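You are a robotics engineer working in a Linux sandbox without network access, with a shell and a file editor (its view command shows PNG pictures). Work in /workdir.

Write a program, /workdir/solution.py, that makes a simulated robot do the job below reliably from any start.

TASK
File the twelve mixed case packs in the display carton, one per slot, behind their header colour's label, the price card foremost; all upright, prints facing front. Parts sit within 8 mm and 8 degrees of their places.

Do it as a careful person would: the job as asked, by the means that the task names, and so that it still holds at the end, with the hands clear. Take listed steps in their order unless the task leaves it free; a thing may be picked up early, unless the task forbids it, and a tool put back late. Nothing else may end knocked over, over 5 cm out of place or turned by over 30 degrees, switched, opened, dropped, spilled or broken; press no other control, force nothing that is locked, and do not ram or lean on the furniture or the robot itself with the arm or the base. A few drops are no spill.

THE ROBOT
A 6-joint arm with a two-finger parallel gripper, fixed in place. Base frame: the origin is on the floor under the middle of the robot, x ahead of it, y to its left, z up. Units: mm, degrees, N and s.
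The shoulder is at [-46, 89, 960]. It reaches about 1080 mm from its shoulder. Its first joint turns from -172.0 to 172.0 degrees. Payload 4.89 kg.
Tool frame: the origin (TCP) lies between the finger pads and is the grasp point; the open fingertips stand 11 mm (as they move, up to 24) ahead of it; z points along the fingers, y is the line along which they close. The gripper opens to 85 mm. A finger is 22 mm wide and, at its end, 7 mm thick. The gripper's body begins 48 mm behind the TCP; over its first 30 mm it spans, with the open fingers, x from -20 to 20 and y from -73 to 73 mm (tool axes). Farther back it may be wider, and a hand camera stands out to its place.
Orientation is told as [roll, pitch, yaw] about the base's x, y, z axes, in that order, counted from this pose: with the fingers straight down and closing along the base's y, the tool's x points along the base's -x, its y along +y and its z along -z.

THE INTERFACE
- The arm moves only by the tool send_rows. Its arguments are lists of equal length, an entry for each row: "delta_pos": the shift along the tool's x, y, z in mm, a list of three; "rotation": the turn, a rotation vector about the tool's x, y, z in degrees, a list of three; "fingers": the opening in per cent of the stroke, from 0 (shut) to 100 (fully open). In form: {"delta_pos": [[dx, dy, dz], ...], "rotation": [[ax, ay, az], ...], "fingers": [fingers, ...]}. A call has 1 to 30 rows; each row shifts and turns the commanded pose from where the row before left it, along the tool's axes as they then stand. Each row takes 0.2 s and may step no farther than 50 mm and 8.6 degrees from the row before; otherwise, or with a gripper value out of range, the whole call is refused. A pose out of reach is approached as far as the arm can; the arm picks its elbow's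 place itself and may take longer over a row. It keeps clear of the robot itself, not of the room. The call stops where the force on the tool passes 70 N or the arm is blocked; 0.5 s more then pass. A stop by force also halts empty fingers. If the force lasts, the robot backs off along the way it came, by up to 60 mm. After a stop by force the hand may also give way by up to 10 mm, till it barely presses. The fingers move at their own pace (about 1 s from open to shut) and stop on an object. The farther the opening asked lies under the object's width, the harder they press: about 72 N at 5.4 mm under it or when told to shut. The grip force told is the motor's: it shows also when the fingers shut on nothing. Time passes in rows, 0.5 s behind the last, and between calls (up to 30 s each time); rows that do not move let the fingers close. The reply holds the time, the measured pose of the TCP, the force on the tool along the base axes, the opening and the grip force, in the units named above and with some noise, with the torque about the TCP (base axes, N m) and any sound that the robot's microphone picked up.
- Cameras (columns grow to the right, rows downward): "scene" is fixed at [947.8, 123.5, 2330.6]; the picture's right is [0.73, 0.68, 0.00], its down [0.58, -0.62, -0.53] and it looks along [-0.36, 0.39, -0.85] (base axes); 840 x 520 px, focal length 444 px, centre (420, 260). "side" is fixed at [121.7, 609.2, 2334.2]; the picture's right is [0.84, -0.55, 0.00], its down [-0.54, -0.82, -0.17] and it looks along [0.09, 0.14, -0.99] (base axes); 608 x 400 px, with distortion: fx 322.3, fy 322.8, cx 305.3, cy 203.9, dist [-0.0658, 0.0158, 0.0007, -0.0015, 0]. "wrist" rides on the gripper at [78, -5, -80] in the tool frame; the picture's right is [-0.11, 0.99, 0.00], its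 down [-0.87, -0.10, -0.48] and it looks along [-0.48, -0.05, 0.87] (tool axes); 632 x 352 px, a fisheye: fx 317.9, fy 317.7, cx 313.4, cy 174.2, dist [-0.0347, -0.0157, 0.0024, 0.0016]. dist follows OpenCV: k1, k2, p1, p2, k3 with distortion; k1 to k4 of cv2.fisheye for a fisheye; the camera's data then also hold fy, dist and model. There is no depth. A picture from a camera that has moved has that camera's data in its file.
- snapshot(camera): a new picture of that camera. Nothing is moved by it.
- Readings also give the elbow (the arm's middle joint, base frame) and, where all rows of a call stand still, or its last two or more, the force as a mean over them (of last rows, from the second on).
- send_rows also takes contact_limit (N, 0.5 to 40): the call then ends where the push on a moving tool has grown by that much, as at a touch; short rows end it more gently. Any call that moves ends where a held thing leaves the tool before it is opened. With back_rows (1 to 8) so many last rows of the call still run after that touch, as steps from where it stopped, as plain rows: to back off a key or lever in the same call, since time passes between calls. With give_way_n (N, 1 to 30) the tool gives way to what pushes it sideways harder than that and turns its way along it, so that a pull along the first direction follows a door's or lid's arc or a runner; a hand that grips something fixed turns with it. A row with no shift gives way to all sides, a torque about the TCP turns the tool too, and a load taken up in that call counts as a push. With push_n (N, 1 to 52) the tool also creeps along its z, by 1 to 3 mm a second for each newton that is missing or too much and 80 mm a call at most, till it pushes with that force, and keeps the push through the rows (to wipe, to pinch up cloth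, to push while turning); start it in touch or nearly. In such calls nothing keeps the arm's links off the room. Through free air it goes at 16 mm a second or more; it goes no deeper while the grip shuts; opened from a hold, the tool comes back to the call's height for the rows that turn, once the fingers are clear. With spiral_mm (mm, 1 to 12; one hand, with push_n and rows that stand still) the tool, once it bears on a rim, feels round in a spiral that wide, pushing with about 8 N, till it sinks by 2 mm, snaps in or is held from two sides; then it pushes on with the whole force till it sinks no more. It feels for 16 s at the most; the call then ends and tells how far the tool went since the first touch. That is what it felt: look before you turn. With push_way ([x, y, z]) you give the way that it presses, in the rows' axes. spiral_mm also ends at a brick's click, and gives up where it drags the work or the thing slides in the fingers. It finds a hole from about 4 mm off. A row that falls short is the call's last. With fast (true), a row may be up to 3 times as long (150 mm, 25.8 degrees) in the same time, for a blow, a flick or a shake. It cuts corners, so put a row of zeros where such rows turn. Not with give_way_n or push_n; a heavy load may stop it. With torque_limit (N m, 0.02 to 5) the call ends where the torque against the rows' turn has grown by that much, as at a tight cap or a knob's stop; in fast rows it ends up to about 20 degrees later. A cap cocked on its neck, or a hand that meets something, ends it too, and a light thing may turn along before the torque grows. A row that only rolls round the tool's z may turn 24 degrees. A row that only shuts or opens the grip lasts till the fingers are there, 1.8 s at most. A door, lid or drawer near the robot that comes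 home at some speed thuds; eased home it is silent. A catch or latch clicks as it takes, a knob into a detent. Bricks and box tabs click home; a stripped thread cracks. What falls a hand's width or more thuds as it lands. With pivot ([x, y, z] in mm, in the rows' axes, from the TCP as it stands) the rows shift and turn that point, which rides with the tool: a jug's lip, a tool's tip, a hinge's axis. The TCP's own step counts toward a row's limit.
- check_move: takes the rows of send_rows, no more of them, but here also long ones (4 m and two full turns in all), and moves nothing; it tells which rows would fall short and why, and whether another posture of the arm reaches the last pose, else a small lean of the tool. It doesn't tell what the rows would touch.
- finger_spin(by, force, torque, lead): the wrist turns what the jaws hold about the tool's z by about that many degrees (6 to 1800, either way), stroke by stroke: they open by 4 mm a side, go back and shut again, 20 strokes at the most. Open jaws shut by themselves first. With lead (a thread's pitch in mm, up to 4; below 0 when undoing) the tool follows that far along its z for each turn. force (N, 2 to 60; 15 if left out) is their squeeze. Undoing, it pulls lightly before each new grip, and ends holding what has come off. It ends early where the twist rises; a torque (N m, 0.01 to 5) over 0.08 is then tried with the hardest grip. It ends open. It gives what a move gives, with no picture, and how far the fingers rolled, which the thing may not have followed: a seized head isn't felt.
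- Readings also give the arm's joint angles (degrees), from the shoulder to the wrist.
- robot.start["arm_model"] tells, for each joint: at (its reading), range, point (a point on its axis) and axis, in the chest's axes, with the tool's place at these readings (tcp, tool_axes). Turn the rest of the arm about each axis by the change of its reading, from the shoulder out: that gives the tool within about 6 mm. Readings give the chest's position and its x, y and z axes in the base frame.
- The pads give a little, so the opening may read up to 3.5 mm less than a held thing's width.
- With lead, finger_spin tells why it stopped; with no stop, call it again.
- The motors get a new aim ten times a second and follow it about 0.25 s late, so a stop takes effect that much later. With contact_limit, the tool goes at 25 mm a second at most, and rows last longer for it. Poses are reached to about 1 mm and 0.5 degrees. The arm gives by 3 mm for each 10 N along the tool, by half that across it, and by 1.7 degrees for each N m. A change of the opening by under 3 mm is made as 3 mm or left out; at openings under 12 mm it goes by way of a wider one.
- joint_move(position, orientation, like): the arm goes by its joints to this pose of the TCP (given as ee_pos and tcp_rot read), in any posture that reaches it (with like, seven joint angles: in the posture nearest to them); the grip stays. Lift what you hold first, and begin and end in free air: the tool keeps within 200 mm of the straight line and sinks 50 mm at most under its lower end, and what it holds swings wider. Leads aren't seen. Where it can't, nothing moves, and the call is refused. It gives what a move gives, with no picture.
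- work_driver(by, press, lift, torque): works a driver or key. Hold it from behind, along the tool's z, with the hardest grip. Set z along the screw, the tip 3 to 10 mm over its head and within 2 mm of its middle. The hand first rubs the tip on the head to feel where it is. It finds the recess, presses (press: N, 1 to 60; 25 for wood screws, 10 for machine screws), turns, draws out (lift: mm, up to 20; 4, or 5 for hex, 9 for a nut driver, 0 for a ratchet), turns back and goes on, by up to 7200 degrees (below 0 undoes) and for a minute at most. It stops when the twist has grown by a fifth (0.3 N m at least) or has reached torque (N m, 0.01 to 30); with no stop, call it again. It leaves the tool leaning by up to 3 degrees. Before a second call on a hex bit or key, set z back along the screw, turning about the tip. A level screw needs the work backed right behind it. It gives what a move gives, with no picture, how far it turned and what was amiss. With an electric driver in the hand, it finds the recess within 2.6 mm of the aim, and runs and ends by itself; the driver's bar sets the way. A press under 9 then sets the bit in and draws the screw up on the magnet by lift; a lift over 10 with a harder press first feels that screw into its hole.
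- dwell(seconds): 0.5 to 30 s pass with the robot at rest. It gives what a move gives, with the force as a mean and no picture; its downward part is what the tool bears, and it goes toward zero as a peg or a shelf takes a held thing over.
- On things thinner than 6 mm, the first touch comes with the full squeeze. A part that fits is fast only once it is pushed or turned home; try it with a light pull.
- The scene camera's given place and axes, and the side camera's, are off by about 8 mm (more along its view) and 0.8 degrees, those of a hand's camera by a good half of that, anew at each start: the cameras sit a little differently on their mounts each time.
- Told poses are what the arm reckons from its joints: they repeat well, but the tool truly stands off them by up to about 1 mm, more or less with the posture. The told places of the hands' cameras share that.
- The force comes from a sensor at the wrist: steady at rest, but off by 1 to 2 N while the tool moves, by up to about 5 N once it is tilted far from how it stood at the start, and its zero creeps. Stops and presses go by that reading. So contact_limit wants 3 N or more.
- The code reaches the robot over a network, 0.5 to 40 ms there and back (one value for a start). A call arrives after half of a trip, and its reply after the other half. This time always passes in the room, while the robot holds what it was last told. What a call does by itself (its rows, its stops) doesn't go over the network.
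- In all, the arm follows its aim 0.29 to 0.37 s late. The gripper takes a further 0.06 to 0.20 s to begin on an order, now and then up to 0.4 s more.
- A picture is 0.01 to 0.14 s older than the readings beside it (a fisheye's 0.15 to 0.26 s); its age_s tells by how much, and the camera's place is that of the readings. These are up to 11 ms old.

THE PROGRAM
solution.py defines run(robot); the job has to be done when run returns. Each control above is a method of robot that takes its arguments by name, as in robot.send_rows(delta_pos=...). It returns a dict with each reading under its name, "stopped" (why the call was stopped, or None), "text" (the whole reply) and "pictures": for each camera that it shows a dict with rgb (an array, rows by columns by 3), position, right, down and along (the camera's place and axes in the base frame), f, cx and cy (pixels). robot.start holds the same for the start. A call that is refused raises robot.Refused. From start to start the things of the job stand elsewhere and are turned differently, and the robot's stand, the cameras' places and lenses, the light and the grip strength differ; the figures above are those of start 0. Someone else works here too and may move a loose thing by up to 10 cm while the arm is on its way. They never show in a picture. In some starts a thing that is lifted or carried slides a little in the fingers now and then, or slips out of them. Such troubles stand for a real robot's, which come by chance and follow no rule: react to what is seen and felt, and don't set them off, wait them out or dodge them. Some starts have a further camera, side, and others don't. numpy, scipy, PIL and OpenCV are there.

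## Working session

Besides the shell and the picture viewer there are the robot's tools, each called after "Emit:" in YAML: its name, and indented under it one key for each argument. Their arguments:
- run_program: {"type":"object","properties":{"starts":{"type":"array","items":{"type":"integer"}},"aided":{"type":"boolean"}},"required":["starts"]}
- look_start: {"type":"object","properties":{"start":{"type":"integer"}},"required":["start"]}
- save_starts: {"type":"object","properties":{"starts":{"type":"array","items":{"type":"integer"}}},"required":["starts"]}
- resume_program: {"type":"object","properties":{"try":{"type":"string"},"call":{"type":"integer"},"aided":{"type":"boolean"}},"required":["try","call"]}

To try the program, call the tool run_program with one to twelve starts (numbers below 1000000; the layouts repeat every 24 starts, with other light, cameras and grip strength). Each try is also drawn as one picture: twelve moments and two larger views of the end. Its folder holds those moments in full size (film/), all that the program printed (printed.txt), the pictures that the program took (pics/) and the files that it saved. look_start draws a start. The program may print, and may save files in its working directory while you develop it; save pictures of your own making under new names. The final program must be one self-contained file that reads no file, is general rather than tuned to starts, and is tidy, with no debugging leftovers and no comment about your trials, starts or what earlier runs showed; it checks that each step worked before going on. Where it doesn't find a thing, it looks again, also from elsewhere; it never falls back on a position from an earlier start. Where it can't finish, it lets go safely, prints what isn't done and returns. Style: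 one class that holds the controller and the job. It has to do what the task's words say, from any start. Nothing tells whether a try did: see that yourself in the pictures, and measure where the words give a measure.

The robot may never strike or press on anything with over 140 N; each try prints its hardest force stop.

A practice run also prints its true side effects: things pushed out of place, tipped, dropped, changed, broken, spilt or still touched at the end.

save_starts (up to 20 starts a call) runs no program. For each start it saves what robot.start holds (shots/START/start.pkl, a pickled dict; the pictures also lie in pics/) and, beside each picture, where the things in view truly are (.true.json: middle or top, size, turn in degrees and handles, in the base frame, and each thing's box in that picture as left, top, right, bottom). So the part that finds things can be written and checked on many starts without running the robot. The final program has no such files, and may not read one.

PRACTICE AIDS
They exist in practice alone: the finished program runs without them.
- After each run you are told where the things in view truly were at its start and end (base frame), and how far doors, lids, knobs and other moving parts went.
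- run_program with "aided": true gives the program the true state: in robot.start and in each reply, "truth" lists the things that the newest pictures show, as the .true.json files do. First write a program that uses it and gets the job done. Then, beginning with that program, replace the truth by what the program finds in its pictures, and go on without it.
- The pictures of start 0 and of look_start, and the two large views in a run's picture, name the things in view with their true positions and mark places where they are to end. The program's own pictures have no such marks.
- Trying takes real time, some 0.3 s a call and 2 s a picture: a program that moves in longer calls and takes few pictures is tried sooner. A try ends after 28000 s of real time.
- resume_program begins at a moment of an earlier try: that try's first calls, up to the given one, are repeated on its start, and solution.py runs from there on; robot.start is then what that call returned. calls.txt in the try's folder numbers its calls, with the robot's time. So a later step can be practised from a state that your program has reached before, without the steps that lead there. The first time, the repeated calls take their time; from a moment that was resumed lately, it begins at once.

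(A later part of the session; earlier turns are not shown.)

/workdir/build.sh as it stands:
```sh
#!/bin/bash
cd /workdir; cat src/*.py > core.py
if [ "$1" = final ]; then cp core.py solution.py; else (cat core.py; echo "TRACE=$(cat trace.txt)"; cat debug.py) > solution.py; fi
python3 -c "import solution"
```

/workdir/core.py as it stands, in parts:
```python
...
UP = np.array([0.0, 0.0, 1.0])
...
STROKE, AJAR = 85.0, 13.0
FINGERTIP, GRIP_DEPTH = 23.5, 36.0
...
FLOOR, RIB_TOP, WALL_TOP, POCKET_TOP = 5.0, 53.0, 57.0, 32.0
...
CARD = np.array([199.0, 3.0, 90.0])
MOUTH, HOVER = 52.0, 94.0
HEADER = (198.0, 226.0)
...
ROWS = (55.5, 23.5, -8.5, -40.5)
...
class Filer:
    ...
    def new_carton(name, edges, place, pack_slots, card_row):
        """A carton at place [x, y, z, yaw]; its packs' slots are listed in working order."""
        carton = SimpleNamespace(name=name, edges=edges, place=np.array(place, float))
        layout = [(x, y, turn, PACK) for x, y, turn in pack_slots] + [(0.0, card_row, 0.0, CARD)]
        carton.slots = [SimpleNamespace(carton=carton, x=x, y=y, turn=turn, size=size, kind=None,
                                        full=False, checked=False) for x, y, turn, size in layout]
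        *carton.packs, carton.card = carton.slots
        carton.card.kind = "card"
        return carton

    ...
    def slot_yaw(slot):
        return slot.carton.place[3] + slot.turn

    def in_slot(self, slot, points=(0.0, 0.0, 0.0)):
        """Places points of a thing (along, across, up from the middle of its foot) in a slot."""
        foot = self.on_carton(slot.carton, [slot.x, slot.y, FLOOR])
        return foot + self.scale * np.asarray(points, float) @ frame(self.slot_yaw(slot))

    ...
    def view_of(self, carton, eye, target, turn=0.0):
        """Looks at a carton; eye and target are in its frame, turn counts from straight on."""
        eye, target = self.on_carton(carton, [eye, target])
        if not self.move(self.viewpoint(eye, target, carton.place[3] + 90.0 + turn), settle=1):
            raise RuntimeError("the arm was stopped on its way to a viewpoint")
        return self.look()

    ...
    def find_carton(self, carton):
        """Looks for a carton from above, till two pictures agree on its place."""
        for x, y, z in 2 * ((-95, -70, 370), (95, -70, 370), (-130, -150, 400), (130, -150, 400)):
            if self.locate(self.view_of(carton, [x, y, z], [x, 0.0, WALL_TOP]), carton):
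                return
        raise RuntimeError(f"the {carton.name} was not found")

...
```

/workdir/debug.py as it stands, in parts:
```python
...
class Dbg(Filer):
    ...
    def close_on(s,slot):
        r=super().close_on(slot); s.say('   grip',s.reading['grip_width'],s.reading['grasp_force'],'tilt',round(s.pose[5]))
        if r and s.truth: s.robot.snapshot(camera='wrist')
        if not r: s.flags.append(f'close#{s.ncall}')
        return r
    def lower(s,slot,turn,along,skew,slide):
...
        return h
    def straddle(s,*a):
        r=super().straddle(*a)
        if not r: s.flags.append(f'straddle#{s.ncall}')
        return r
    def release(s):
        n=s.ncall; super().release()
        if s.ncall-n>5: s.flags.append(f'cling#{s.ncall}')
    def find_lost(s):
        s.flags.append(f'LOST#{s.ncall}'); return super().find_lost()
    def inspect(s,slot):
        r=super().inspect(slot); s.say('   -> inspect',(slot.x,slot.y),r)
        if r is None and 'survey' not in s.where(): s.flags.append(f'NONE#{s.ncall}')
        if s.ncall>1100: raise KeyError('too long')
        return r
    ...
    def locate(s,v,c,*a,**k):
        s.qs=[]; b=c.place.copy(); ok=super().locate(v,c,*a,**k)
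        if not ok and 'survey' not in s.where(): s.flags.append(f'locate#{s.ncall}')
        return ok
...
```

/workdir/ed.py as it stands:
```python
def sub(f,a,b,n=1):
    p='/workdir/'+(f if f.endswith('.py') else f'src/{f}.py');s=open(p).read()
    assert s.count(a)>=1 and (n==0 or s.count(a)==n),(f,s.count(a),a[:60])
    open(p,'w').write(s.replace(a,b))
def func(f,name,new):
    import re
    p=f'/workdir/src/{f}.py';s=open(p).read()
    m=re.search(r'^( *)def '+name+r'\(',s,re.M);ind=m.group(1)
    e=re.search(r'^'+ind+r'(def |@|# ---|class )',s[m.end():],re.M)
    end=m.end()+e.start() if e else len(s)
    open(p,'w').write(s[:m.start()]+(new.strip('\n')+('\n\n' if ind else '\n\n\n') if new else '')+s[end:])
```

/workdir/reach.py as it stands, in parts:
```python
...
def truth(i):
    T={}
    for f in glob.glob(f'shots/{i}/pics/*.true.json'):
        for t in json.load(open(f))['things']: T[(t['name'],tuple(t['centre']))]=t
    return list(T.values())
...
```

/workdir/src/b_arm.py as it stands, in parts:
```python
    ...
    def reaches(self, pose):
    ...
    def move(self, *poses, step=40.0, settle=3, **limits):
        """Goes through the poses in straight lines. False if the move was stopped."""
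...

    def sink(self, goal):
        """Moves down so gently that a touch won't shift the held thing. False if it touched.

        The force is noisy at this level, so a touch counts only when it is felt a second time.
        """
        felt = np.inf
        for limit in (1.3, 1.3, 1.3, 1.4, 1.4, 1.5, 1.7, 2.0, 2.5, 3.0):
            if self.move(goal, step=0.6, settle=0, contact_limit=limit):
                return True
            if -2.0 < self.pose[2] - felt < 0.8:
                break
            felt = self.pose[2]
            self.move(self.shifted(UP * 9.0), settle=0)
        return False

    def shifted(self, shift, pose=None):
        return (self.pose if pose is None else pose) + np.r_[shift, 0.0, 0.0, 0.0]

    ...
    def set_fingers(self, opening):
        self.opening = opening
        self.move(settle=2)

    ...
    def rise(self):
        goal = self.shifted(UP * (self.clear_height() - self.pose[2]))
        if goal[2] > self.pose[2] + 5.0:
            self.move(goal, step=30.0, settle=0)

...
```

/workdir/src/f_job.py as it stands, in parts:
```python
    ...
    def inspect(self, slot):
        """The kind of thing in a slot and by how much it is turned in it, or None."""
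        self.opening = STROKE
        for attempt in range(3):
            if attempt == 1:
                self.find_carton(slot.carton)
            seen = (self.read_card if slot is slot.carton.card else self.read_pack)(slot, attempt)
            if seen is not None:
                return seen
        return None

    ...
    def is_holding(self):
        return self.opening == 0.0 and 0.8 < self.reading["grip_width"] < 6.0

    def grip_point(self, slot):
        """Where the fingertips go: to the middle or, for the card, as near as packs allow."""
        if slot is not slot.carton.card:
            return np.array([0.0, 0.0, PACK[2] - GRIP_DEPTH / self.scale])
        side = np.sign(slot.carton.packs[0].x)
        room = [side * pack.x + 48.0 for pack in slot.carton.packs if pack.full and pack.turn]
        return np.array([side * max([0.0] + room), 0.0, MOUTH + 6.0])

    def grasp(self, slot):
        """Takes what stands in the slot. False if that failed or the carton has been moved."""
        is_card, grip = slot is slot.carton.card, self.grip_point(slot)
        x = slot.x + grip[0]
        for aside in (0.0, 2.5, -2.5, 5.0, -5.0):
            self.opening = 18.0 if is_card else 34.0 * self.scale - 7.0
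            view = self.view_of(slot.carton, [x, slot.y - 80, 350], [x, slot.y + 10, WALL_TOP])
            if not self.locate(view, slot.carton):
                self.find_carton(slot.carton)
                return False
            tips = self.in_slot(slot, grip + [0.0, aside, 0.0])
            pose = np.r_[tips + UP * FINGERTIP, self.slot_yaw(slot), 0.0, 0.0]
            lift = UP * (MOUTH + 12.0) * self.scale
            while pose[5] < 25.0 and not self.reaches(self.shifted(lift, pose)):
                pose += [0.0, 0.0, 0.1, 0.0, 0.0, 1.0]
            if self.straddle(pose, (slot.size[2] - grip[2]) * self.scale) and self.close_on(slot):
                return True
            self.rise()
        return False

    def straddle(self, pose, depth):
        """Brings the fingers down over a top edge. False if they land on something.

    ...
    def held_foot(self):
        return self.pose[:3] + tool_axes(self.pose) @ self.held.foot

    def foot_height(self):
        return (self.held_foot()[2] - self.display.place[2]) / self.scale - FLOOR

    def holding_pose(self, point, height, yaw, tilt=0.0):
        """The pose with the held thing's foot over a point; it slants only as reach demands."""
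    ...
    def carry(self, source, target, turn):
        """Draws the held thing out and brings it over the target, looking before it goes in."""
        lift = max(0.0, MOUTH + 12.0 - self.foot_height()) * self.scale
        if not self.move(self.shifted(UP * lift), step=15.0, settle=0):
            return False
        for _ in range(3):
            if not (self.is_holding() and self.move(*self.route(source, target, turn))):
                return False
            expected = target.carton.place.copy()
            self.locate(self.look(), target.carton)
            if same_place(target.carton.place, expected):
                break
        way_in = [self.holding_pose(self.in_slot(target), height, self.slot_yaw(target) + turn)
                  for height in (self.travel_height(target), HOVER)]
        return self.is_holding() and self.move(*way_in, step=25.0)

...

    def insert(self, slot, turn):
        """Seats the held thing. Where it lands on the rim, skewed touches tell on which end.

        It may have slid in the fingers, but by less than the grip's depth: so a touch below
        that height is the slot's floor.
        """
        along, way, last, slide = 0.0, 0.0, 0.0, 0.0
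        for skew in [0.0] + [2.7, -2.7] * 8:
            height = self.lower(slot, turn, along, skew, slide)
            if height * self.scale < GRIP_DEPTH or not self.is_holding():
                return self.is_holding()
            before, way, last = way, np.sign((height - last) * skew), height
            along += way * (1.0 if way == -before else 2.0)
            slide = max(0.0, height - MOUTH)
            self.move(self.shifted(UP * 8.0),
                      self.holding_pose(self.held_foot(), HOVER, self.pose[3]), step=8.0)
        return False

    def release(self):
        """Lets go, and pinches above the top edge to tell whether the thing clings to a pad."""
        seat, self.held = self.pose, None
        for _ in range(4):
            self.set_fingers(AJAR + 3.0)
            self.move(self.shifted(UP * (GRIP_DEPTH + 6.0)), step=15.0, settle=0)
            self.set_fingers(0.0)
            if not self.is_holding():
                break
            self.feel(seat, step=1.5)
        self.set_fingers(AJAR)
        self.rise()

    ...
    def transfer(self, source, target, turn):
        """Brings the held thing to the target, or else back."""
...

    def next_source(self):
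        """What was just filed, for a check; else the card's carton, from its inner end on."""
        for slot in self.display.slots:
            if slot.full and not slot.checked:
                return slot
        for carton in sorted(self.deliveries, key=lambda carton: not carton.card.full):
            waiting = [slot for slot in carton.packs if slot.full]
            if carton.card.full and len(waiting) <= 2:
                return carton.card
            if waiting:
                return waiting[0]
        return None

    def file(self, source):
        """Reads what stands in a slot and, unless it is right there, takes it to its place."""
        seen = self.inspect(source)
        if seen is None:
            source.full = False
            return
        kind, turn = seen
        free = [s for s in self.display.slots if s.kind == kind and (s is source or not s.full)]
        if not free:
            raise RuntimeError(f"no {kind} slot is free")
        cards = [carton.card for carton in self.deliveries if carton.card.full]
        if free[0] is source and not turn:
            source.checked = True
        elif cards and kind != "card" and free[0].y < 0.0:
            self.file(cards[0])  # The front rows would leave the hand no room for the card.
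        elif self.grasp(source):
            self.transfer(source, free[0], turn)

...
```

```bash
cd /workdir && cat > tmp/e4.py <<'EOF'
import sys; sys.path.insert(0,'/workdir')
from ed import *
func('b_arm','sink','''
    def sink(self, goal):
        """Moves down so gently that a touch won't shift the held thing. False if it touched.

        The force is noisy at this level, so a touch counts when felt thrice at the same height.
        """
        felt = []
        for limit in np.arange(1.3, 3.0, 0.08):
            if self.move(goal, step=0.7, settle=0, contact_limit=float(limit)):
                return True
            felt.append(self.pose[2])
            if not self.is_holding() or (len(felt) >= 3 and np.ptp(felt[-3:]) < 1.8):
                break
            self.move(self.shifted(UP * 7.0), self.shifted(UP * 4.0), step=2.0, settle=0)
        return False
''')
func('f_job','grip_point','')
func('f_job','grasp','''
    def grasp(self, slot):
        """Takes what stands in the slot. False if that failed or the carton has been moved."""
        is_card = slot is slot.carton.card
        depth = min(GRIP_DEPTH, (slot.size[2] - MOUTH - 5.0) * self.scale)
        for aside in (0.0, 2.5, -2.5, 5.0, -5.0):
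            self.opening = 18.0 if is_card else 34.0 * self.scale - 7.0
            view = self.view_of(slot.carton, [slot.x, slot.y - 80.0, 350.0],
                                [slot.x, slot.y + 10.0, WALL_TOP])
            if not self.locate(view, slot.carton):
                self.find_carton(slot.carton)
                return False
            top = self.in_slot(slot, [0.0, aside, slot.size[2]])
            pose = np.r_[top + UP * (FINGERTIP - depth), self.slot_yaw(slot), 0.0, 0.0]
            lift = UP * DRAWN_OUT * self.scale
            while pose[5] < 25.0 and not self.reaches(self.shifted(lift, pose)):
                pose += [0.0, 0.0, 0.1, 0.0, 0.0, 1.0]
            if self.straddle(pose, depth) and self.close_on(slot):
                return True
            self.rise()
        return False
''')
sub('a_head','MOUTH, HOVER = 52.0, 94.0','MOUTH, DRAWN_OUT, HOVER = 52.0, 64.0, 94.0')
sub('f_job','max(0.0, MOUTH + 12.0 - self.foot_height())','max(0.0, DRAWN_OUT - self.foot_height())')
func('f_job','insert','''
    def insert(self, slot, turn):
        """Seats the held thing. Where it lands on the rim, skewed touches tell on which end.

        It may have slid in the fingers, but by less than the grip's depth: so a touch below
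        that height is the slot's floor.
        """
        along, way, last, slide = 0.0, 0.0, 0.0, 0.0
        for skew in [0.0] + [2.7, -2.7] * 8:
            height = self.lower(slot, turn, along, skew, slide)
            if not self.is_holding():
                break
            if height * self.scale < GRIP_DEPTH and self.stays_seated():
                return True
            before, way, last = way, np.sign((height - last) * skew), height
            along += way * (1.0 if way == -before else 2.0)
            slide = max(0.0, height - MOUTH)
            self.move(self.shifted(UP * 8.0),
                      self.holding_pose(self.held_foot(), HOVER, self.pose[3]), step=8.0)
        return False

    def stays_seated(self):
        """Lets go and pinches just above: that catches a thing that sticks out or clings."""
        self.set_fingers(AJAR + 3.0)
        lift = GRIP_DEPTH + 6.0 - max(0.0, self.foot_height()) * self.scale
        self.move(self.shifted(UP * lift), step=15.0, settle=0)
        self.set_fingers(0.0)
        return not self.is_holding()
''')
func('f_job','release','''
    def release(self):
        self.set_fingers(AJAR + 3.0)
        self.held = None
        self.rise()
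''')
func('f_job','next_source','''
    def card_waits(self):
        return any(carton.card.full for carton in self.deliveries)

    def next_source(self):
        """What stands unchecked in the display; else the card's carton, from its inner end on."""
        for slot in self.display.slots:
            if slot.full and not slot.checked and not (slot.parked and self.card_waits()):
                return slot
        for carton in sorted(self.deliveries, key=lambda carton: not carton.card.full):
            waiting = [slot for slot in carton.packs if slot.full]
            if carton.card.full and len(waiting) <= 2:
                return carton.card
            if waiting:
                return waiting[0]
        return None

    def target_for(self, source, kind):
        """The rearmost free slot of that kind, or another to park in while the card waits.

        Packs in the front rows would leave the hand no room to put the card in.
        """
        column = [slot for slot in self.display.slots if slot.kind == kind]
        free = [slot for slot in column if slot is source or not slot.full]
        if not free:
            raise RuntimeError(f"no {kind} slot is free")
        blocked = free[0].y in ROWS[2:] or any(slot.full and slot.parked for slot in column)
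        if blocked and self.card_waits():
            free = [slot for slot in self.display.packs if slot is source or not slot.full]
        free[0].parked = free[0].kind != kind
        return free[0]
''')
func('f_job','file','''
    def file(self, source):
        """Reads what stands in a slot and, unless it is right there, takes it to its place."""
        seen = self.inspect(source)
        if seen is None:
            source.full = False
            return
        kind, turn = seen
        target = self.target_for(source, kind)
        if target is source and not turn:
            source.checked = not source.parked
        elif self.grasp(source):
            self.transfer(source, target, turn)
''')
sub('d_carton','''                                        full=False, checked=False) for x, y, turn, size in layout]''','''                                        full=False, checked=False, parked=False)
                        for x, y, turn, size in layout]''')
sub('debug.py','''    def release(s):
        n=s.ncall; super().release()
        if s.ncall-n>5: s.flags.append(f'cling#{s.ncall}')
''','''    def stays_seated(s):
        r=super().stays_seated()
        if not r: s.flags.append(f'cling#{s.ncall}')
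        return r
    def target_for(s,*a):
        r=super().target_for(*a)
        if r.parked: s.flags.append(f'park#{s.ncall}')
        return r
''')
EOF
python3 tmp/e4.py && ./build.sh && python3 - <<'EOF'
from reach import *
for i in range(24):
    T=truth(i);pk=sorted([t for t in T if 'topped case' in t['name']],key=lambda t:t['centre'][0]-t['centre'][1])
    c=[t for t in T if 'price' in t['name']]
    o=''.join(t['name'][0] for t in pk[6:10])
    if max(o.count(k) for k in 'ypt')>2: print(i,o,end='; ')
EOF
```

```text
2 tppp; 19 yyyt; 
```

```bash
cd /workdir && ls && wc -l src/*.py && cat build.sh && cat src/a_head.py src/b_arm.py
```

```text
bench.py
bias.py
build.sh
core.py
debug.py
dev.py
ed.py
foot.py
gstop.py
held.py
ins.py
mkexp.py
modelfit.py
mont.py
moved.py
off.py
p.py
pics
reach.py
runs
sheet.py
shots
show.py
slides.py
solution.py
src
src_bak1
start0
stats.py
t1.py
t2.py
tab.py
tmp
trace.txt
x1.py
x2.py
  131 src/a_head.py
  104 src/b_arm.py
   80 src/c_cam.py
  165 src/d_carton.py
  115 src/e_survey.py
  310 src/f_job.py
    3 src/z_end.py
  908 total
#!/bin/bash
cd /workdir; cat src/*.py > core.py
if [ "$1" = final ]; then cp core.py solution.py; else (cat core.py; echo "TRACE=$(cat trace.txt)"; cat debug.py) > solution.py; fi
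python3 -c "import solution"
"""Files twelve case packs and the price card in the display carton.

The cartons are loose, so the hand camera measures them anew before every grasp and every
insertion, by fitting a model of their edges to the picture. A carton's frame has its origin
on the counter under its middle, x to the right as seen from its front, and y to its back.
Lengths of the goods are nominal: they are multiplied by the scale that the survey measures.
A tool pose is [x, y, z, yaw, lean, tilt]: lean is across the pads, tilt is along them.
"""
from types import SimpleNamespace

import cv2
import numpy as np
from scipy.optimize import least_squares
from scipy.spatial.transform import Rotation

UP = np.array([0.0, 0.0, 1.0])
FINGERS_DOWN = np.diag([-1.0, 1.0, -1.0])
STROKE, AJAR = 85.0, 13.0
FINGERTIP, GRIP_DEPTH = 23.5, 36.0
REACH_MARGIN = 10.0
GOOD_FIT = 0.5

FLOOR, RIB_TOP, WALL_TOP, POCKET_TOP = 5.0, 53.0, 57.0, 32.0
PACK = np.array([101.5, 12.0, 234.0])
CARD = np.array([199.0, 3.0, 90.0])
MOUTH, DRAWN_OUT, HOVER = 52.0, 64.0, 94.0
HEADER = (198.0, 226.0)
COLUMNS = (-108.0, 0.0, 108.0)
ROWS = (55.5, 23.5, -8.5, -40.5)
CARD_ROW = -66.0
DELIVERY_SLOTS = (-85.0, -51.0, -17.0, 17.0, 51.0, 85.0)
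DELIVERY_ROW, POCKET_ROW = 17.3, -66.3
HUES = {"yellow": (46.0, 66.0), "teal": (172.0, 204.0), "pink": (294.0, 336.0)}


def frame(yaw):
    """Rows: the x, y and z axes of an upright frame turned by yaw."""
    c, s = np.cos(np.radians(yaw)), np.sin(np.radians(yaw))
    return np.array([[c, s, 0.0], [-s, c, 0.0], [0.0, 0.0, 1.0]])


def wrap(angle):
    return (angle + 180.0) % 360.0 - 180.0


def same_place(one, other):
    return np.abs(one - other).max() < 5.0


def tool_axes(pose):
    """Columns: the tool's axes in the base frame."""
    turn = Rotation.from_euler("ZXY", [pose[3], pose[4], -pose[5]], degrees=True)
    return turn.as_matrix() @ FINGERS_DOWN


def pose_of(reading, near):
    """A reply's pose. Of the equivalent yaws the one by near counts: the wrist stays unwound."""
    turn = Rotation.from_euler("xyz", reading["tcp_rot"], degrees=True)
    yaw, lean, tilt = turn.as_euler("ZXY", degrees=True)
    return np.array([*reading["ee_pos"], near + wrap(yaw - near), lean, -tilt])


def lattice(xs, ys, zs):
    return np.stack(np.meshgrid(xs, ys, zs, indexing="ij"), -1).reshape(-1, 3).astype(float)


def edge_points(strips):
    """Samples the edges of cardboard strips, given as (axis across, from, to, height, spans).

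    Returns the points, the directions towards their strips' bright tops, and which strips are thin.
    """
    points, inward, thin = [], [], []
    for axis, low, high, z, spans in strips:
        for offset, sign in ((low, 1.0), (high, -1.0)):
            for start, end in spans if offset is not None else ():
                count = max(1, round((end - start) / (7.0 if axis else 4.0)))
                for along in start + (np.arange(count) + 0.5) * (end - start) / count:
                    points.append([along, offset, z] if axis else [offset, along, z])
                    inward.append(sign * np.eye(3)[axis])
                    thin.append(int(None not in (low, high) and high - low < 4.0))
    return np.array(points), np.array(inward), np.array(thin)


def footprint(x, y):
    sides, ends = [(3.0 - y, y - 3.0)], [(3.0 - x, x - 3.0)]
    return [(0, -x, None, 0.0, sides), (0, None, x, 0.0, sides), (1, -y, None, 0.0, ends)]


def display_edges():
    bays = [(x - 45.0, x + 45.0) for x in COLUMNS]
    gaps = [(y - 6.0, y + 6.0) for y in ROWS]
    card_gap = [(CARD_ROW - 1.0, CARD_ROW + 1.0)]
    strips = [(0, x - 1.6, x + 1.6, WALL_TOP, [(-72, 72)]) for x in (-162.5, 162.5)]
    strips += [(1, y - 1.6, y + 1.6, WALL_TOP, [(-156, 156)]) for y in (-78.6, 77.6)]
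    strips += [(0, x - 1.6, x + 1.6, RIB_TOP + 2.0, gaps) for x in (-54.0, 54.0)]
    strips += [(1, y + 9.6, y + 22.4, RIB_TOP, bays) for y in ROWS[1:]]
    strips += [(1, -61.0, -50.0, RIB_TOP, bays), (1, 65.1, None, RIB_TOP, bays),
               (1, None, -70.9, RIB_TOP, [(-92, 92)]),
               (0, None, -101.2, RIB_TOP, card_gap), (0, 101.2, None, RIB_TOP, card_gap)]
    return edge_points(strips + footprint(163.8, 79.6))


def delivery_edges():
    strips = [(0, x - 1.6, x + 1.6, WALL_TOP, [(-33, 67)]) for x in (-108.0, 108.0)]
    strips += [(1, y - 1.6, y + 1.6, WALL_TOP, [(-105, 105)]) for y in (-36.9, 71.9)]
    strips += [(0, x + 9.4, x + 24.6, RIB_TOP, [(-33, 63)]) for x in DELIVERY_SLOTS[:-1]]
    strips += [(0, x - 4.6, x + 4.6, RIB_TOP, [(-33, 63)]) for x in (-99.0, 99.0)]
    strips += [(1, y - 1.7, y + 1.7, POCKET_TOP, [(-100, 100)]) for y in (-71.7, -60.9)]
    return edge_points(strips + footprint(109.3, 73.4))


class Filer:
    """The arm's controller and the filing job."""

    def __init__(self, robot):
        self.robot = robot
        self.reading = robot.start
        self.pose = pose_of(robot.start, 0.0)
        self.opening = STROKE
        self.arm = self.arm_lengths(robot.start)
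        picture = robot.start["pictures"]["wrist"]
        axes = tool_axes(self.pose)
        self.eye = (picture["position"] - self.pose[:3]) @ axes
        self.squint = np.degrees(np.arcsin(-(picture["along"] @ axes)[0]))
        self.mount_error = np.zeros(6)
        self.bloom = np.array([0.1, 0.3])
        self.scale = 1.0
        self.display = None
        self.deliveries = []
        self.held = None

    # ---------------------------------------------------------------- the arm

    @staticmethod
    def arm_lengths(start):
        model = start["arm_model"]
        point, axis = np.array(model["point"]), np.array(model["axis"])

        def link(a, b):
            return np.linalg.norm(np.cross(point[b] - point[a], axis[1]))

        hand = (np.array(model["tcp"]) - point[5]) @ axis[6]
        return SimpleNamespace(
            root=point[0] + start["chest position"], length=link(1, 3) + link(3, 4),
            offset=(point[5] - point[0]) @ axis[1], wrist=(point[5] - point[6]) @ axis[5],
            hand=hand)

    def reaches(self, pose):
        fingers = tool_axes(pose)[:, 2]
        wrist = pose[:3] - self.arm.hand * fingers - self.arm.root
        swing = np.arctan2(wrist[1], wrist[0]) - np.arcsin(self.arm.offset / np.hypot(*wrist[:2]))
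        normal = np.array([-np.sin(swing), np.cos(swing), 0.0])
        back = np.cross(normal, fingers)
        end = wrist + self.arm.wrist * back / np.linalg.norm(back) - self.arm.offset * normal
        return np.linalg.norm(end) <= self.arm.length - REACH_MARGIN

    def move(self, *poses, step=40.0, settle=3, **limits):
        """Goes through the poses in straight lines. False if the move was stopped."""
        path = [self.pose]
        for goal in poses:
            way = goal - path[-1]
            count = int(max(np.linalg.norm(way[:3]) / step, np.abs(way[3:]).sum() / 8.0)) + 1
            path += list(np.linspace(path[-1], goal, count + 1)[1:])
        path += [path[-1]] * settle
        rows = list(zip(path, path[1:]))
        return all(self.send(rows[i:i + 30], limits) for i in range(0, len(rows), 30))

    def send(self, rows, limits):
        turns = Rotation.from_matrix([tool_axes(a).T @ tool_axes(b) for a, b in rows])
        self.reading = self.robot.send_rows(
            delta_pos=[((b - a)[:3] @ tool_axes(a)).tolist() for a, b in rows],
            rotation=turns.as_rotvec(degrees=True).tolist(),
            fingers=[100.0 * self.opening / STROKE] * len(rows), **limits)
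        self.pose = pose_of(self.reading, rows[len(rows) // 2][0][3])
        return not self.reading["stopped"]

    def feel(self, *poses, step=2.0):
        """Moves slowly. False if something was touched."""
        return self.move(*poses, step=step, settle=0, contact_limit=3.0)

    def sink(self, goal):
        """Moves down so gently that a touch won't shift the held thing. False if it touched.

        The force is noisy at this level, so a touch counts when felt thrice at the same height.
        """
        felt = []
        for limit in np.arange(1.3, 3.0, 0.08):
            if self.move(goal, step=0.7, settle=0, contact_limit=float(limit)):
                return True
            felt.append(self.pose[2])
            if not self.is_holding() or (len(felt) >= 3 and np.ptp(felt[-3:]) < 1.8):
                break
            self.move(self.shifted(UP * 7.0), self.shifted(UP * 4.0), step=2.0, settle=0)
        return False

    def shifted(self, shift, pose=None):
        return (self.pose if pose is None else pose) + np.r_[shift, 0.0, 0.0, 0.0]

    def trim(self, pose, point=(0.0, 0.0, 0.0)):
        """Corrects what a move left over sideways, for a point given in the tool frame."""
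        goal = pose[:3] + tool_axes(pose) @ point
        if np.abs(pose - self.pose)[3:].max() > 0.4:
            self.move(pose, settle=2)
        for _ in range(3):
            miss = (goal - self.pose[:3] - tool_axes(self.pose) @ point) * (1.0 - UP)
            if (np.abs(frame(pose[3]) @ miss)[:2] < [0.45, 0.9]).all():
                break
            self.move(self.shifted(miss), settle=2)

    def set_fingers(self, opening):
        self.opening = opening
        self.move(settle=2)

    def clear_height(self):
        """The TCP's height at which the empty hand passes over standing packs."""
        return self.display.place[2] + (FLOOR + PACK[2]) * self.scale + 42.0

    def rise(self):
        goal = self.shifted(UP * (self.clear_height() - self.pose[2]))
        if goal[2] > self.pose[2] + 5.0:
            self.move(goal, step=30.0, settle=0)

    def viewpoint(self, eye, target, yaw):
        """A reachable pose over the packs, with the camera near eye and facing the target."""
        eye = np.array(eye, float)
        while True:
            sight = frame(yaw) @ (target - eye)
            tilt = np.degrees(np.arctan2(sight[0], -sight[2])) - self.squint
            pose = np.array([0.0, 0.0, 0.0, yaw, 0.0, np.clip(tilt, -25.0, 30.0)])
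            pose[:3] = eye - tool_axes(pose) @ self.eye
            pose[2] = max(pose[2], self.clear_height())
            if self.reaches(pose):
                return pose
            eye[:2] *= 0.99
```

```bash
cd /workdir && cat src/f_job.py src/z_end.py && cat debug.py
```

```text
    # ---------------------------------------------------------------- reading the goods

    def header_colour(self, views, slot):
        header = lattice(np.arange(-42.0, 43.0, 3.0), 0.0, np.arange(*HEADER, 2.0))
        shares = self.colour_shares(views, self.in_slot(slot, header), slot)
        colour = max(shares, key=shares.get)
        return colour if shares[colour] > 0.4 else None

    def face_colours(self, view, slot, half_width, low, high):
        face = self.in_slot(slot, lattice(np.arange(-half_width, half_width, 2.0), 0.0,
                                          np.arange(low, high, 2.0)))
        seen = self.visible(view, face, slot)
        return self.sample(view.rgb, self.project(view, face))[seen if seen.any() else ~seen]

    def read_pack(self, slot, attempt):
        """Looks at a pack's free side: the print is coloured, the back is grey."""
        distance = (175.0, 210.0, 150.0)[attempt]
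        if slot.carton is self.display:
            side, eye, turn = 1.0, [slot.x, slot.y - distance, 345.0], 0.0
        else:
            side = np.sign(slot.carton.packs[0].x)
            eye, turn = [slot.x + distance * side, -115.0 + 30.0 * attempt, 345.0], 50.0 * side
        view = self.view_of(slot.carton, eye, [slot.x, slot.y, 130.0], turn)
        colour, rgb = self.header_colour([view], slot), self.face_colours(view, slot, 28, 90, 165)
        printed = np.mean((self.hsv(rgb)[1] > 0.2) & ~self.is_cardboard(rgb))
        if colour is None or (attempt < 2 and 0.2 < printed < 0.5):
            return None
        return colour, 0.0 if (printed > 0.35) == (side > 0) else 180.0

    def read_card(self, slot, attempt):
        """Looks for the card's red heading, from the front and at last from behind."""
        side = np.sign(slot.carton.packs[0].x)
        eye, turn = (([0, -280, 320], 0), ([40 * side, -230, 340], 0),
                     ([220 * side, 0, 340], 90 * side))[attempt]
        view = self.view_of(slot.carton, eye, [0.0, -20.0, CARD[2]], turn)
        hue, saturation, _ = self.hsv(self.face_colours(view, slot, 96, 56, 88))
        if np.mean((np.abs(wrap(hue)) < 16.0) & (saturation > 0.35)) < 0.2:
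            return None
        return "card", 180.0 if turn else 0.0

    def inspect(self, slot):
        """The kind of thing in a slot and by how much it is turned in it, or None."""
        self.opening = STROKE
        for attempt in range(3):
            if attempt == 1:
                self.find_carton(slot.carton)
            seen = (self.read_card if slot is slot.carton.card else self.read_pack)(slot, attempt)
            if seen is not None:
                return seen
        return None

    # ---------------------------------------------------------------- handling

    def is_holding(self):
        return self.opening == 0.0 and 0.8 < self.reading["grip_width"] < 6.0

    def grasp(self, slot):
        """Takes what stands in the slot. False if that failed or the carton has been moved."""
        is_card = slot is slot.carton.card
        depth = min(GRIP_DEPTH, (slot.size[2] - MOUTH - 5.0) * self.scale)
        for aside in (0.0, 2.5, -2.5, 5.0, -5.0):
            self.opening = 18.0 if is_card else 34.0 * self.scale - 7.0
            view = self.view_of(slot.carton, [slot.x, slot.y - 80.0, 350.0],
                                [slot.x, slot.y + 10.0, WALL_TOP])
            if not self.locate(view, slot.carton):
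                self.find_carton(slot.carton)
                return False
            top = self.in_slot(slot, [0.0, aside, slot.size[2]])
            pose = np.r_[top + UP * (FINGERTIP - depth), self.slot_yaw(slot), 0.0, 0.0]
            lift = UP * DRAWN_OUT * self.scale
            while pose[5] < 25.0 and not self.reaches(self.shifted(lift, pose)):
                pose += [0.0, 0.0, 0.1, 0.0, 0.0, 1.0]
            if self.straddle(pose, depth) and self.close_on(slot):
                return True
            self.rise()
        return False

    def straddle(self, pose, depth):
        """Brings the fingers down over a top edge. False if they land on something.

        Only their thin ends fit between packs that lean together, so they narrow on the way.
        """
        above, astride = (self.shifted(UP * (depth + gap), pose) for gap in (7.0, -5.5))
        self.move(self.shifted(UP * (self.clear_height() - pose[2]), pose), settle=0)
        if not self.move(above, contact_limit=4.0):
            return False
        self.trim(above)
        self.feel(astride, step=1.5)
        self.set_fingers(AJAR)
        return self.move(pose, step=2.5, settle=1, contact_limit=3.5)

    def close_on(self, slot):
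        """Shuts the fingers and notes how the thing sits in them."""
        foot = (self.in_slot(slot) - self.pose[:3]) @ tool_axes(self.pose) * [1.0, 0.0, 1.0]
        tilt = self.pose[5]
        self.set_fingers(0.0)
        if self.is_holding():
            slot.full = False
            self.held = SimpleNamespace(size=slot.size, foot=foot, tilt=tilt,
                                        axes=tool_axes([0.0, 0.0, 0.0, 0.0, 0.0, tilt]))
        else:
            self.set_fingers(self.reading["grip_width"] + AJAR)
        return self.held is not None

    def held_foot(self):
        return self.pose[:3] + tool_axes(self.pose) @ self.held.foot

    def foot_height(self):
        return (self.held_foot()[2] - self.display.place[2]) / self.scale - FLOOR

    def holding_pose(self, point, height, yaw, tilt=0.0):
        """The pose with the held thing's foot over a point; it slants only as reach demands."""
        foot = np.r_[point[:2], self.display.place[2] + (FLOOR + height) * self.scale]
        along, across, _ = frame(yaw) @ foot
        outward = np.sign([across, 0.0] if abs(across) > abs(along) else [0.0, along])
        for slant in np.arange(0.0, 20.0, 0.5):
            pose = np.r_[foot, yaw, [0.0, self.held.tilt + tilt] + slant * outward]
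            pose[:3] -= tool_axes(pose) @ self.held.foot
            if self.reaches(pose):
                break
        return pose

    @staticmethod
    def travel_height(slot):
        """How high the foot passes from or to a slot, with room for a slide in the fingers."""
        if slot is slot.carton.card:
            return PACK[2] + 36.0
        return CARD[2] + 40.0 if slot.carton.card.full else HOVER

    def route(self, source, target, turn):
        """The poses up to the target's carton: the card goes over the packs, a pack in front."""
        ends = [self.held_foot(), self.in_slot(target)]
        start = self.holding_pose(ends[0], self.travel_height(source), self.pose[3])
        if source is not source.carton.card:
            back = frame(self.display.place[3])[1]
            corners = [self.in_slot(slot, lattice([-51, 51], [-12, 12], 0))
                       for slot in source.carton.packs + target.carton.packs if slot.full]
            lane = min([end @ back for end in ends]
                       + [(corner @ back).min() - 72.0 * self.scale for corner in corners])
            fronts = [-frame(slot.carton.place[3])[1] for slot in (source, target)]
            ends = [end + front * (lane - end @ back) / (front @ back)
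                    for end, front in zip(ends, fronts)]
        height = max(self.travel_height(source), self.travel_height(target))
        return [start, self.holding_pose(ends[0], height, self.pose[3]),
                self.holding_pose(ends[1], height, self.slot_yaw(target) + turn)]

    def carry(self, source, target, turn):
        """Draws the held thing out and brings it over the target, looking before it goes in."""
        lift = max(0.0, DRAWN_OUT - self.foot_height()) * self.scale
        if not self.move(self.shifted(UP * lift), step=15.0, settle=0):
            return False
        for _ in range(3):
            if not (self.is_holding() and self.move(*self.route(source, target, turn))):
                return False
            expected = target.carton.place.copy()
            self.locate(self.look(), target.carton)
            if same_place(target.carton.place, expected):
                break
        way_in = [self.holding_pose(self.in_slot(target), height, self.slot_yaw(target) + turn)
                  for height in (self.travel_height(target), HOVER)]
        return self.is_holding() and self.move(*way_in, step=25.0)

    def lower(self, slot, turn, along, skew, slide):
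        """Lowers the held thing till it touches. At the mouth, one corner is raised by skew."""
        self.locate(self.look(), slot.carton)
        yaw = self.slot_yaw(slot) + turn

        def at(height, raised=0.0):
            tilt = 2.0 * raised / slot.size[0]
            point = self.in_slot(slot) + (along - tilt * slide) * frame(yaw)[0]
            return self.holding_pose(point, min(height, HOVER), yaw, np.degrees(tilt))

        near, inside = at(MOUTH + slide + 9.0, skew), at(MOUTH + slide - 11.0, skew)
        if self.is_holding() and self.move(at(HOVER, skew)) and self.sink(near):
            self.trim(near, self.held.foot)
            offset = self.pose - near
            if self.sink(inside + offset) and self.sink(at(MOUTH - 17.0) + offset):
                self.feel(at(-4.0) + offset)
        return self.foot_height()

    def insert(self, slot, turn):
        """Seats the held thing. Where it lands on the rim, skewed touches tell on which end.

        It may have slid in the fingers, but by less than the grip's depth: so a touch below
        that height is the slot's floor.
        """
        along, way, last, slide = 0.0, 0.0, 0.0, 0.0
        for skew in [0.0] + [2.7, -2.7] * 8:
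            height = self.lower(slot, turn, along, skew, slide)
            if not self.is_holding():
                break
            if height * self.scale < GRIP_DEPTH and self.stays_seated():
                return True
            before, way, last = way, np.sign((height - last) * skew), height
            along += way * (1.0 if way == -before else 2.0)
            slide = max(0.0, height - MOUTH)
            self.move(self.shifted(UP * 8.0),
                      self.holding_pose(self.held_foot(), HOVER, self.pose[3]), step=8.0)
        return False

    def stays_seated(self):
        """Lets go and pinches just above: that catches a thing that sticks out or clings."""
        self.set_fingers(AJAR + 3.0)
        lift = GRIP_DEPTH + 6.0 - max(0.0, self.foot_height()) * self.scale
        self.move(self.shifted(UP * lift), step=15.0, settle=0)
        self.set_fingers(0.0)
        return not self.is_holding()

    def release(self):
        self.set_fingers(AJAR + 3.0)
        self.held = None
        self.rise()

    def find_lost(self):
        """Looks whether what has slipped out of the fingers stands in a slot nearby."""
        foot, size = self.held_foot(), self.held.size
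        self.release()

        def distance(slot):
            return np.hypot(*(self.in_slot(slot) - foot)[:2])

        for slot in sorted(self.slots(), key=distance):
            if slot.size is size and not slot.full and distance(slot) < 80.0 and self.inspect(slot):
                slot.full = True
                return

    def transfer(self, source, target, turn):
        """Brings the held thing to the target, or else back."""
        for start, end, angle in ((source, target, turn), (target, source, 0.0)):
            if self.carry(start, end, angle) and self.insert(end, angle):
                end.full = True
                return self.release()
            if not self.is_holding():
                return self.find_lost()
        raise RuntimeError("the held thing goes into neither slot")

    # ---------------------------------------------------------------- the job

    def card_waits(self):
        return any(carton.card.full for carton in self.deliveries)

    def next_source(self):
        """What stands unchecked in the display; else the card's carton, from its inner end on."""
        for slot in self.display.slots:
            if slot.full and not slot.checked and not (slot.parked and self.card_waits()):
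                return slot
        for carton in sorted(self.deliveries, key=lambda carton: not carton.card.full):
            waiting = [slot for slot in carton.packs if slot.full]
            if carton.card.full and len(waiting) <= 2:
                return carton.card
            if waiting:
                return waiting[0]
        return None

    def target_for(self, source, kind):
        """The rearmost free slot of that kind, or another to park in while the card waits.

        Packs in the front rows would leave the hand no room to put the card in.
        """
        column = [slot for slot in self.display.slots if slot.kind == kind]
        free = [slot for slot in column if slot is source or not slot.full]
        if not free:
            raise RuntimeError(f"no {kind} slot is free")
        blocked = free[0].y in ROWS[2:] or any(slot.full and slot.parked for slot in column)
        if blocked and self.card_waits():
            free = [slot for slot in self.display.packs if slot is source or not slot.full]
        free[0].parked = free[0].kind != kind
        return free[0]

    def file(self, source):
        """Reads what stands in a slot and, unless it is right there, takes it to its place."""
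        seen = self.inspect(source)
        if seen is None:
            source.full = False
            return
        kind, turn = seen
        target = self.target_for(source, kind)
        if target is source and not turn:
            source.checked = not source.parked
        elif self.grasp(source):
            self.transfer(source, target, turn)

    def withdraw(self):
        """Sets down what may still be held, and takes the hand up and away from the goods."""
        if self.held is not None:
            self.feel(self.shifted(-UP * (self.foot_height() + FLOOR) * self.scale))
            self.release()
        self.move(self.shifted([*(-0.12 * self.pose[:2]), 60.0]))

    def report(self):
        if not self.deliveries:
            print("Not done: nothing was filed.")
            return
        missing = ["the price card" if slot is self.display.card else f"a {slot.kind} pack"
                   for slot in self.display.slots if not slot.checked]
        print(f"Not filed: {', '.join(missing)}." if missing else "Everything is filed.")

    def run(self):
        try:
            self.survey()
            for _ in range(60):
                source = self.next_source()
                if source is None:
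                    break
                self.file(source)
        except (RuntimeError, self.robot.Refused) as error:
            print(f"Stopped early: {error}.")
        self.withdraw()
        self.report()


def run(robot):
    Filer(robot).run()

# ======== development wrapper ========
import pickle, sys, copy, time as _time, traceback
np.set_printoptions(precision=2, suppress=True, linewidth=200)
class Dbg(Filer):
    def __init__(s, robot):
        s.log=open('log.txt','w'); s.recs=[]; s.truth=robot.start.get('truth',[]); s.ncall=0; s.flags=[]
        class P:
            def __getattr__(_, n):
                f=getattr(robot,n)
                if n in('start','Refused'): return f
                def g(**k):
                    r=f(**k); s.ncall+=1; s.hook(n,k,r); return r
                return g
        super().__init__(P())
    def say(s,*a): print(*a,file=s.log,flush=True)
    def where(s):
        return '>'.join(f.name for f in traceback.extract_stack()[:-1] if hasattr(Filer,f.name) and f.name not in('run','move','look','view_of','send','feel'))
    def hook(s,n,k,r):
        if 'truth' in r: s.truth=r['truth']
        if n=='snapshot':
            st={a:b for a,b in s.__dict__.items() if a in('pose','mount_error','bloom','scale','display','deliveries','held','opening')}
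            st=copy.deepcopy(st,{id(getattr(s.held,'view',s)):None}); st['reading']={a:b for a,b in s.reading.items() if a not in('pictures','truth')}
            s.recs.append(dict(tag=s.where(),pictures=r['pictures'],truth=r.get('truth'),state=st,call=s.ncall))
            s.say(f'#{s.ncall} pic {len(s.recs)-1}',s.where())
            if s.held is not None and s.truth:
                R=tool_axes(s.pose); h=s.held; mid=h.foot+h.axes[2]*h.size[2]*s.scale/2
                T=[t for t in s.truth if ('topped case' if h.size[2]>100 else 'price') in t['name']]
                if T:
                    t=min(T,key=lambda t:np.linalg.norm(t['centre']-s.pose[:3]-R@mid))
                    e=h.axes@((t['centre']-s.pose[:3])@R-mid)
                    s.say('   held err',e.round(1),'tilt',t['tilt'],'yaw',round(wrap(t['yaw']-s.pose[3])))
                    if np.abs(e[:2]).max()>2.5: s.flags.append(f'held#{s.ncall}')
        elif 'ee_pos' in r and n!='dwell':
            known=('time','mean force','ee_pos','tcp_rot','wrist_force','ft_torque','grip_width','grasp_force','joint angles','elbow','chest position','chest axes',"joints allow a turn about the tool's z of")
            ex=[l[:70 if 'as much' in l else 200] for l in r['text'].split('\n') if l.split(':')[0] not in known]
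            if any('as much' not in l and 'so far' not in l for l in ex): s.flags.append(f'text#{s.ncall}')
            s.say(f'  #{s.ncall} mv',s.where().split('>')[-1],r['time'],r['ee_pos'],r['tcp_rot'],r['wrist_force'],r['grip_width'],ex or '')
    def close_on(s,slot):
        r=super().close_on(slot); s.say('   grip',s.reading['grip_width'],s.reading['grasp_force'],'tilt',round(s.pose[5]))
        if r and s.truth: s.robot.snapshot(camera='wrist')
        if not r: s.flags.append(f'close#{s.ncall}')
        return r
    def lower(s,slot,turn,along,skew,slide):
        h=super().lower(slot,turn,along,skew,slide); s.say('   LOWER',(slot.x,slot.y),'along',along,'skew',skew,'h',round(h,1))
        if h>9: s.flags.append(f'h{h:.0f}#{s.ncall}')
        return h
    def straddle(s,*a):
        r=super().straddle(*a)
        if not r: s.flags.append(f'straddle#{s.ncall}')
        return r
    def stays_seated(s):
        r=super().stays_seated()
        if not r: s.flags.append(f'cling#{s.ncall}')
        return r
    def target_for(s,*a):
        r=super().target_for(*a)
        if r.parked: s.flags.append(f'park#{s.ncall}')
        return r
    def find_lost(s):
        s.flags.append(f'LOST#{s.ncall}'); return super().find_lost()
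    def inspect(s,slot):
        r=super().inspect(slot); s.say('   -> inspect',(slot.x,slot.y),r)
        if r is None and 'survey' not in s.where(): s.flags.append(f'NONE#{s.ncall}')
        if s.ncall>1100: raise KeyError('too long')
        return r
    def cerr(s,c):
        T=[t for t in s.truth if t['name']==c.name and np.hypot(*(t['centre']-c.place[:3])[:2])<250]
        if not T: return ''
        t=T[0]; return 'err',np.r_[frame(c.place[3])@(c.place[:3]-[*t['centre'][:2],t['foot_top_z'][0]]),c.place[3]-t['yaw']].round(1)
    def fit_carton(s,v,c,*a):
        q=super().fit_carton(v,c,*a); s.qs=getattr(s,'qs',[])+[(round(q,2),c.place.copy())]; return q
    def search_carton(s,v,c,*a,**k):
        b=c.place.copy(); n=len(getattr(s,'qs',[])); q=super().search_carton(v,c,*a,**k); s.say('   search',c.name[:3],round(q,2),'moved',(c.place-b).round(1),*s.cerr(c),'2nd',max([0]+[x for x,p in s.qs[n:] if abs(p-c.place).max()>5])); return q
    def locate(s,v,c,*a,**k):
        s.qs=[]; b=c.place.copy(); ok=super().locate(v,c,*a,**k)
        if not ok and 'survey' not in s.where(): s.flags.append(f'locate#{s.ncall}')
        return ok
    def calibrate(s):
        r=super().calibrate(); s.say('CAL',bool(r),s.mount_error,s.scale,s.display.place,*s.cerr(s.display),[t['size'] for t in s.truth if 'display' in t['name']],[round(float(np.median(abs(s.misfit(s.match_edges(v,s.display,1.5))))),2) for v in r or []]); return r
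    def colour_shares(s,*a,**k):
        r=super().colour_shares(*a,**k); s.say('   shares',s.where().split('>')[-3:-2],{a:round(float(b),2) for a,b in r.items()}); return r
    def face_colours(s,v,slot,*a):
        rgb=super().face_colours(v,slot,*a); h,sa,_=s.hsv(rgb)
        T=[t for t in s.truth if np.linalg.norm(np.array(t.get('centre',0))-s.in_slot(slot,UP*slot.size[2]/2))<12]
        tr=round(abs(wrap(T[0]['yaw']-s.slot_yaw(slot)))) if T else None
        s.say('   face',*(('card',np.mean((np.abs(wrap(h)) < 16.0) & (sa > 0.35)).round(2)) if slot is slot.carton.card else ('pack',np.mean((sa > 0.2) & ~s.is_cardboard(rgb)).round(2))),len(rgb),'true',tr); return rgb
def _trace(name):
    def f(s,*a,**k):
        r=getattr(Filer,name)(s,*a,**k); s.say('   ->',name,[(x.x,x.y,x.kind) for x in a if hasattr(x,'full')],r if not isinstance(r,SimpleNamespace) else 'obj'); return r
    setattr(Dbg,name,f)
for _n in TRACE:
    if hasattr(Filer,_n): _trace(_n)
def verdict(d):
    d.truth=sum((d.robot.snapshot(camera=c).get('truth') or [] for c in ('scene',)),[])
    if not d.truth or d.display is None: return ''
    D=d.display.place; bad=[]; used=set(); worst=0
    for t in d.truth:
        if 'topped case' in t['name'] or 'price' in t['name']:
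            S=[s for s in d.display.slots if s.kind in t['name']]
            s=min(S,key=lambda s:np.linalg.norm(d.in_slot(s,UP*s.size[2]/2)-t['centre']))
            e=np.linalg.norm(d.in_slot(s,UP*s.size[2]/2)-t['centre'])
            if e>7 or abs(wrap(t['yaw']-D[3]))>6 or t['tilt']>6 or id(s) in used: bad.append((t['name'][:5],round(e),round(wrap(t['yaw']-D[3])),t['tilt']))
            else: used.add(id(s)); worst=max(worst,e)
    return f'VERDICT {"OK" if len(used)==13 else "BAD"} {len(used)} worst {worst:.1f} {bad[:4]}'
def run(robot):
    d=Dbg(robot); v=''
    try:
        d.run(); v=verdict(d)
    except Exception:
        v=traceback.format_exc(); d.say(v); v=v[-150:]
        d.robot.dwell(seconds=1)
        for c in ('wrist','scene','side'): d.robot.snapshot(camera=c)
    d.say(v,d.flags); print(v,d.flags[:12])
    pickle.dump(dict(start=robot.start,recs=d.recs),open('recs.pkl','wb'))
```

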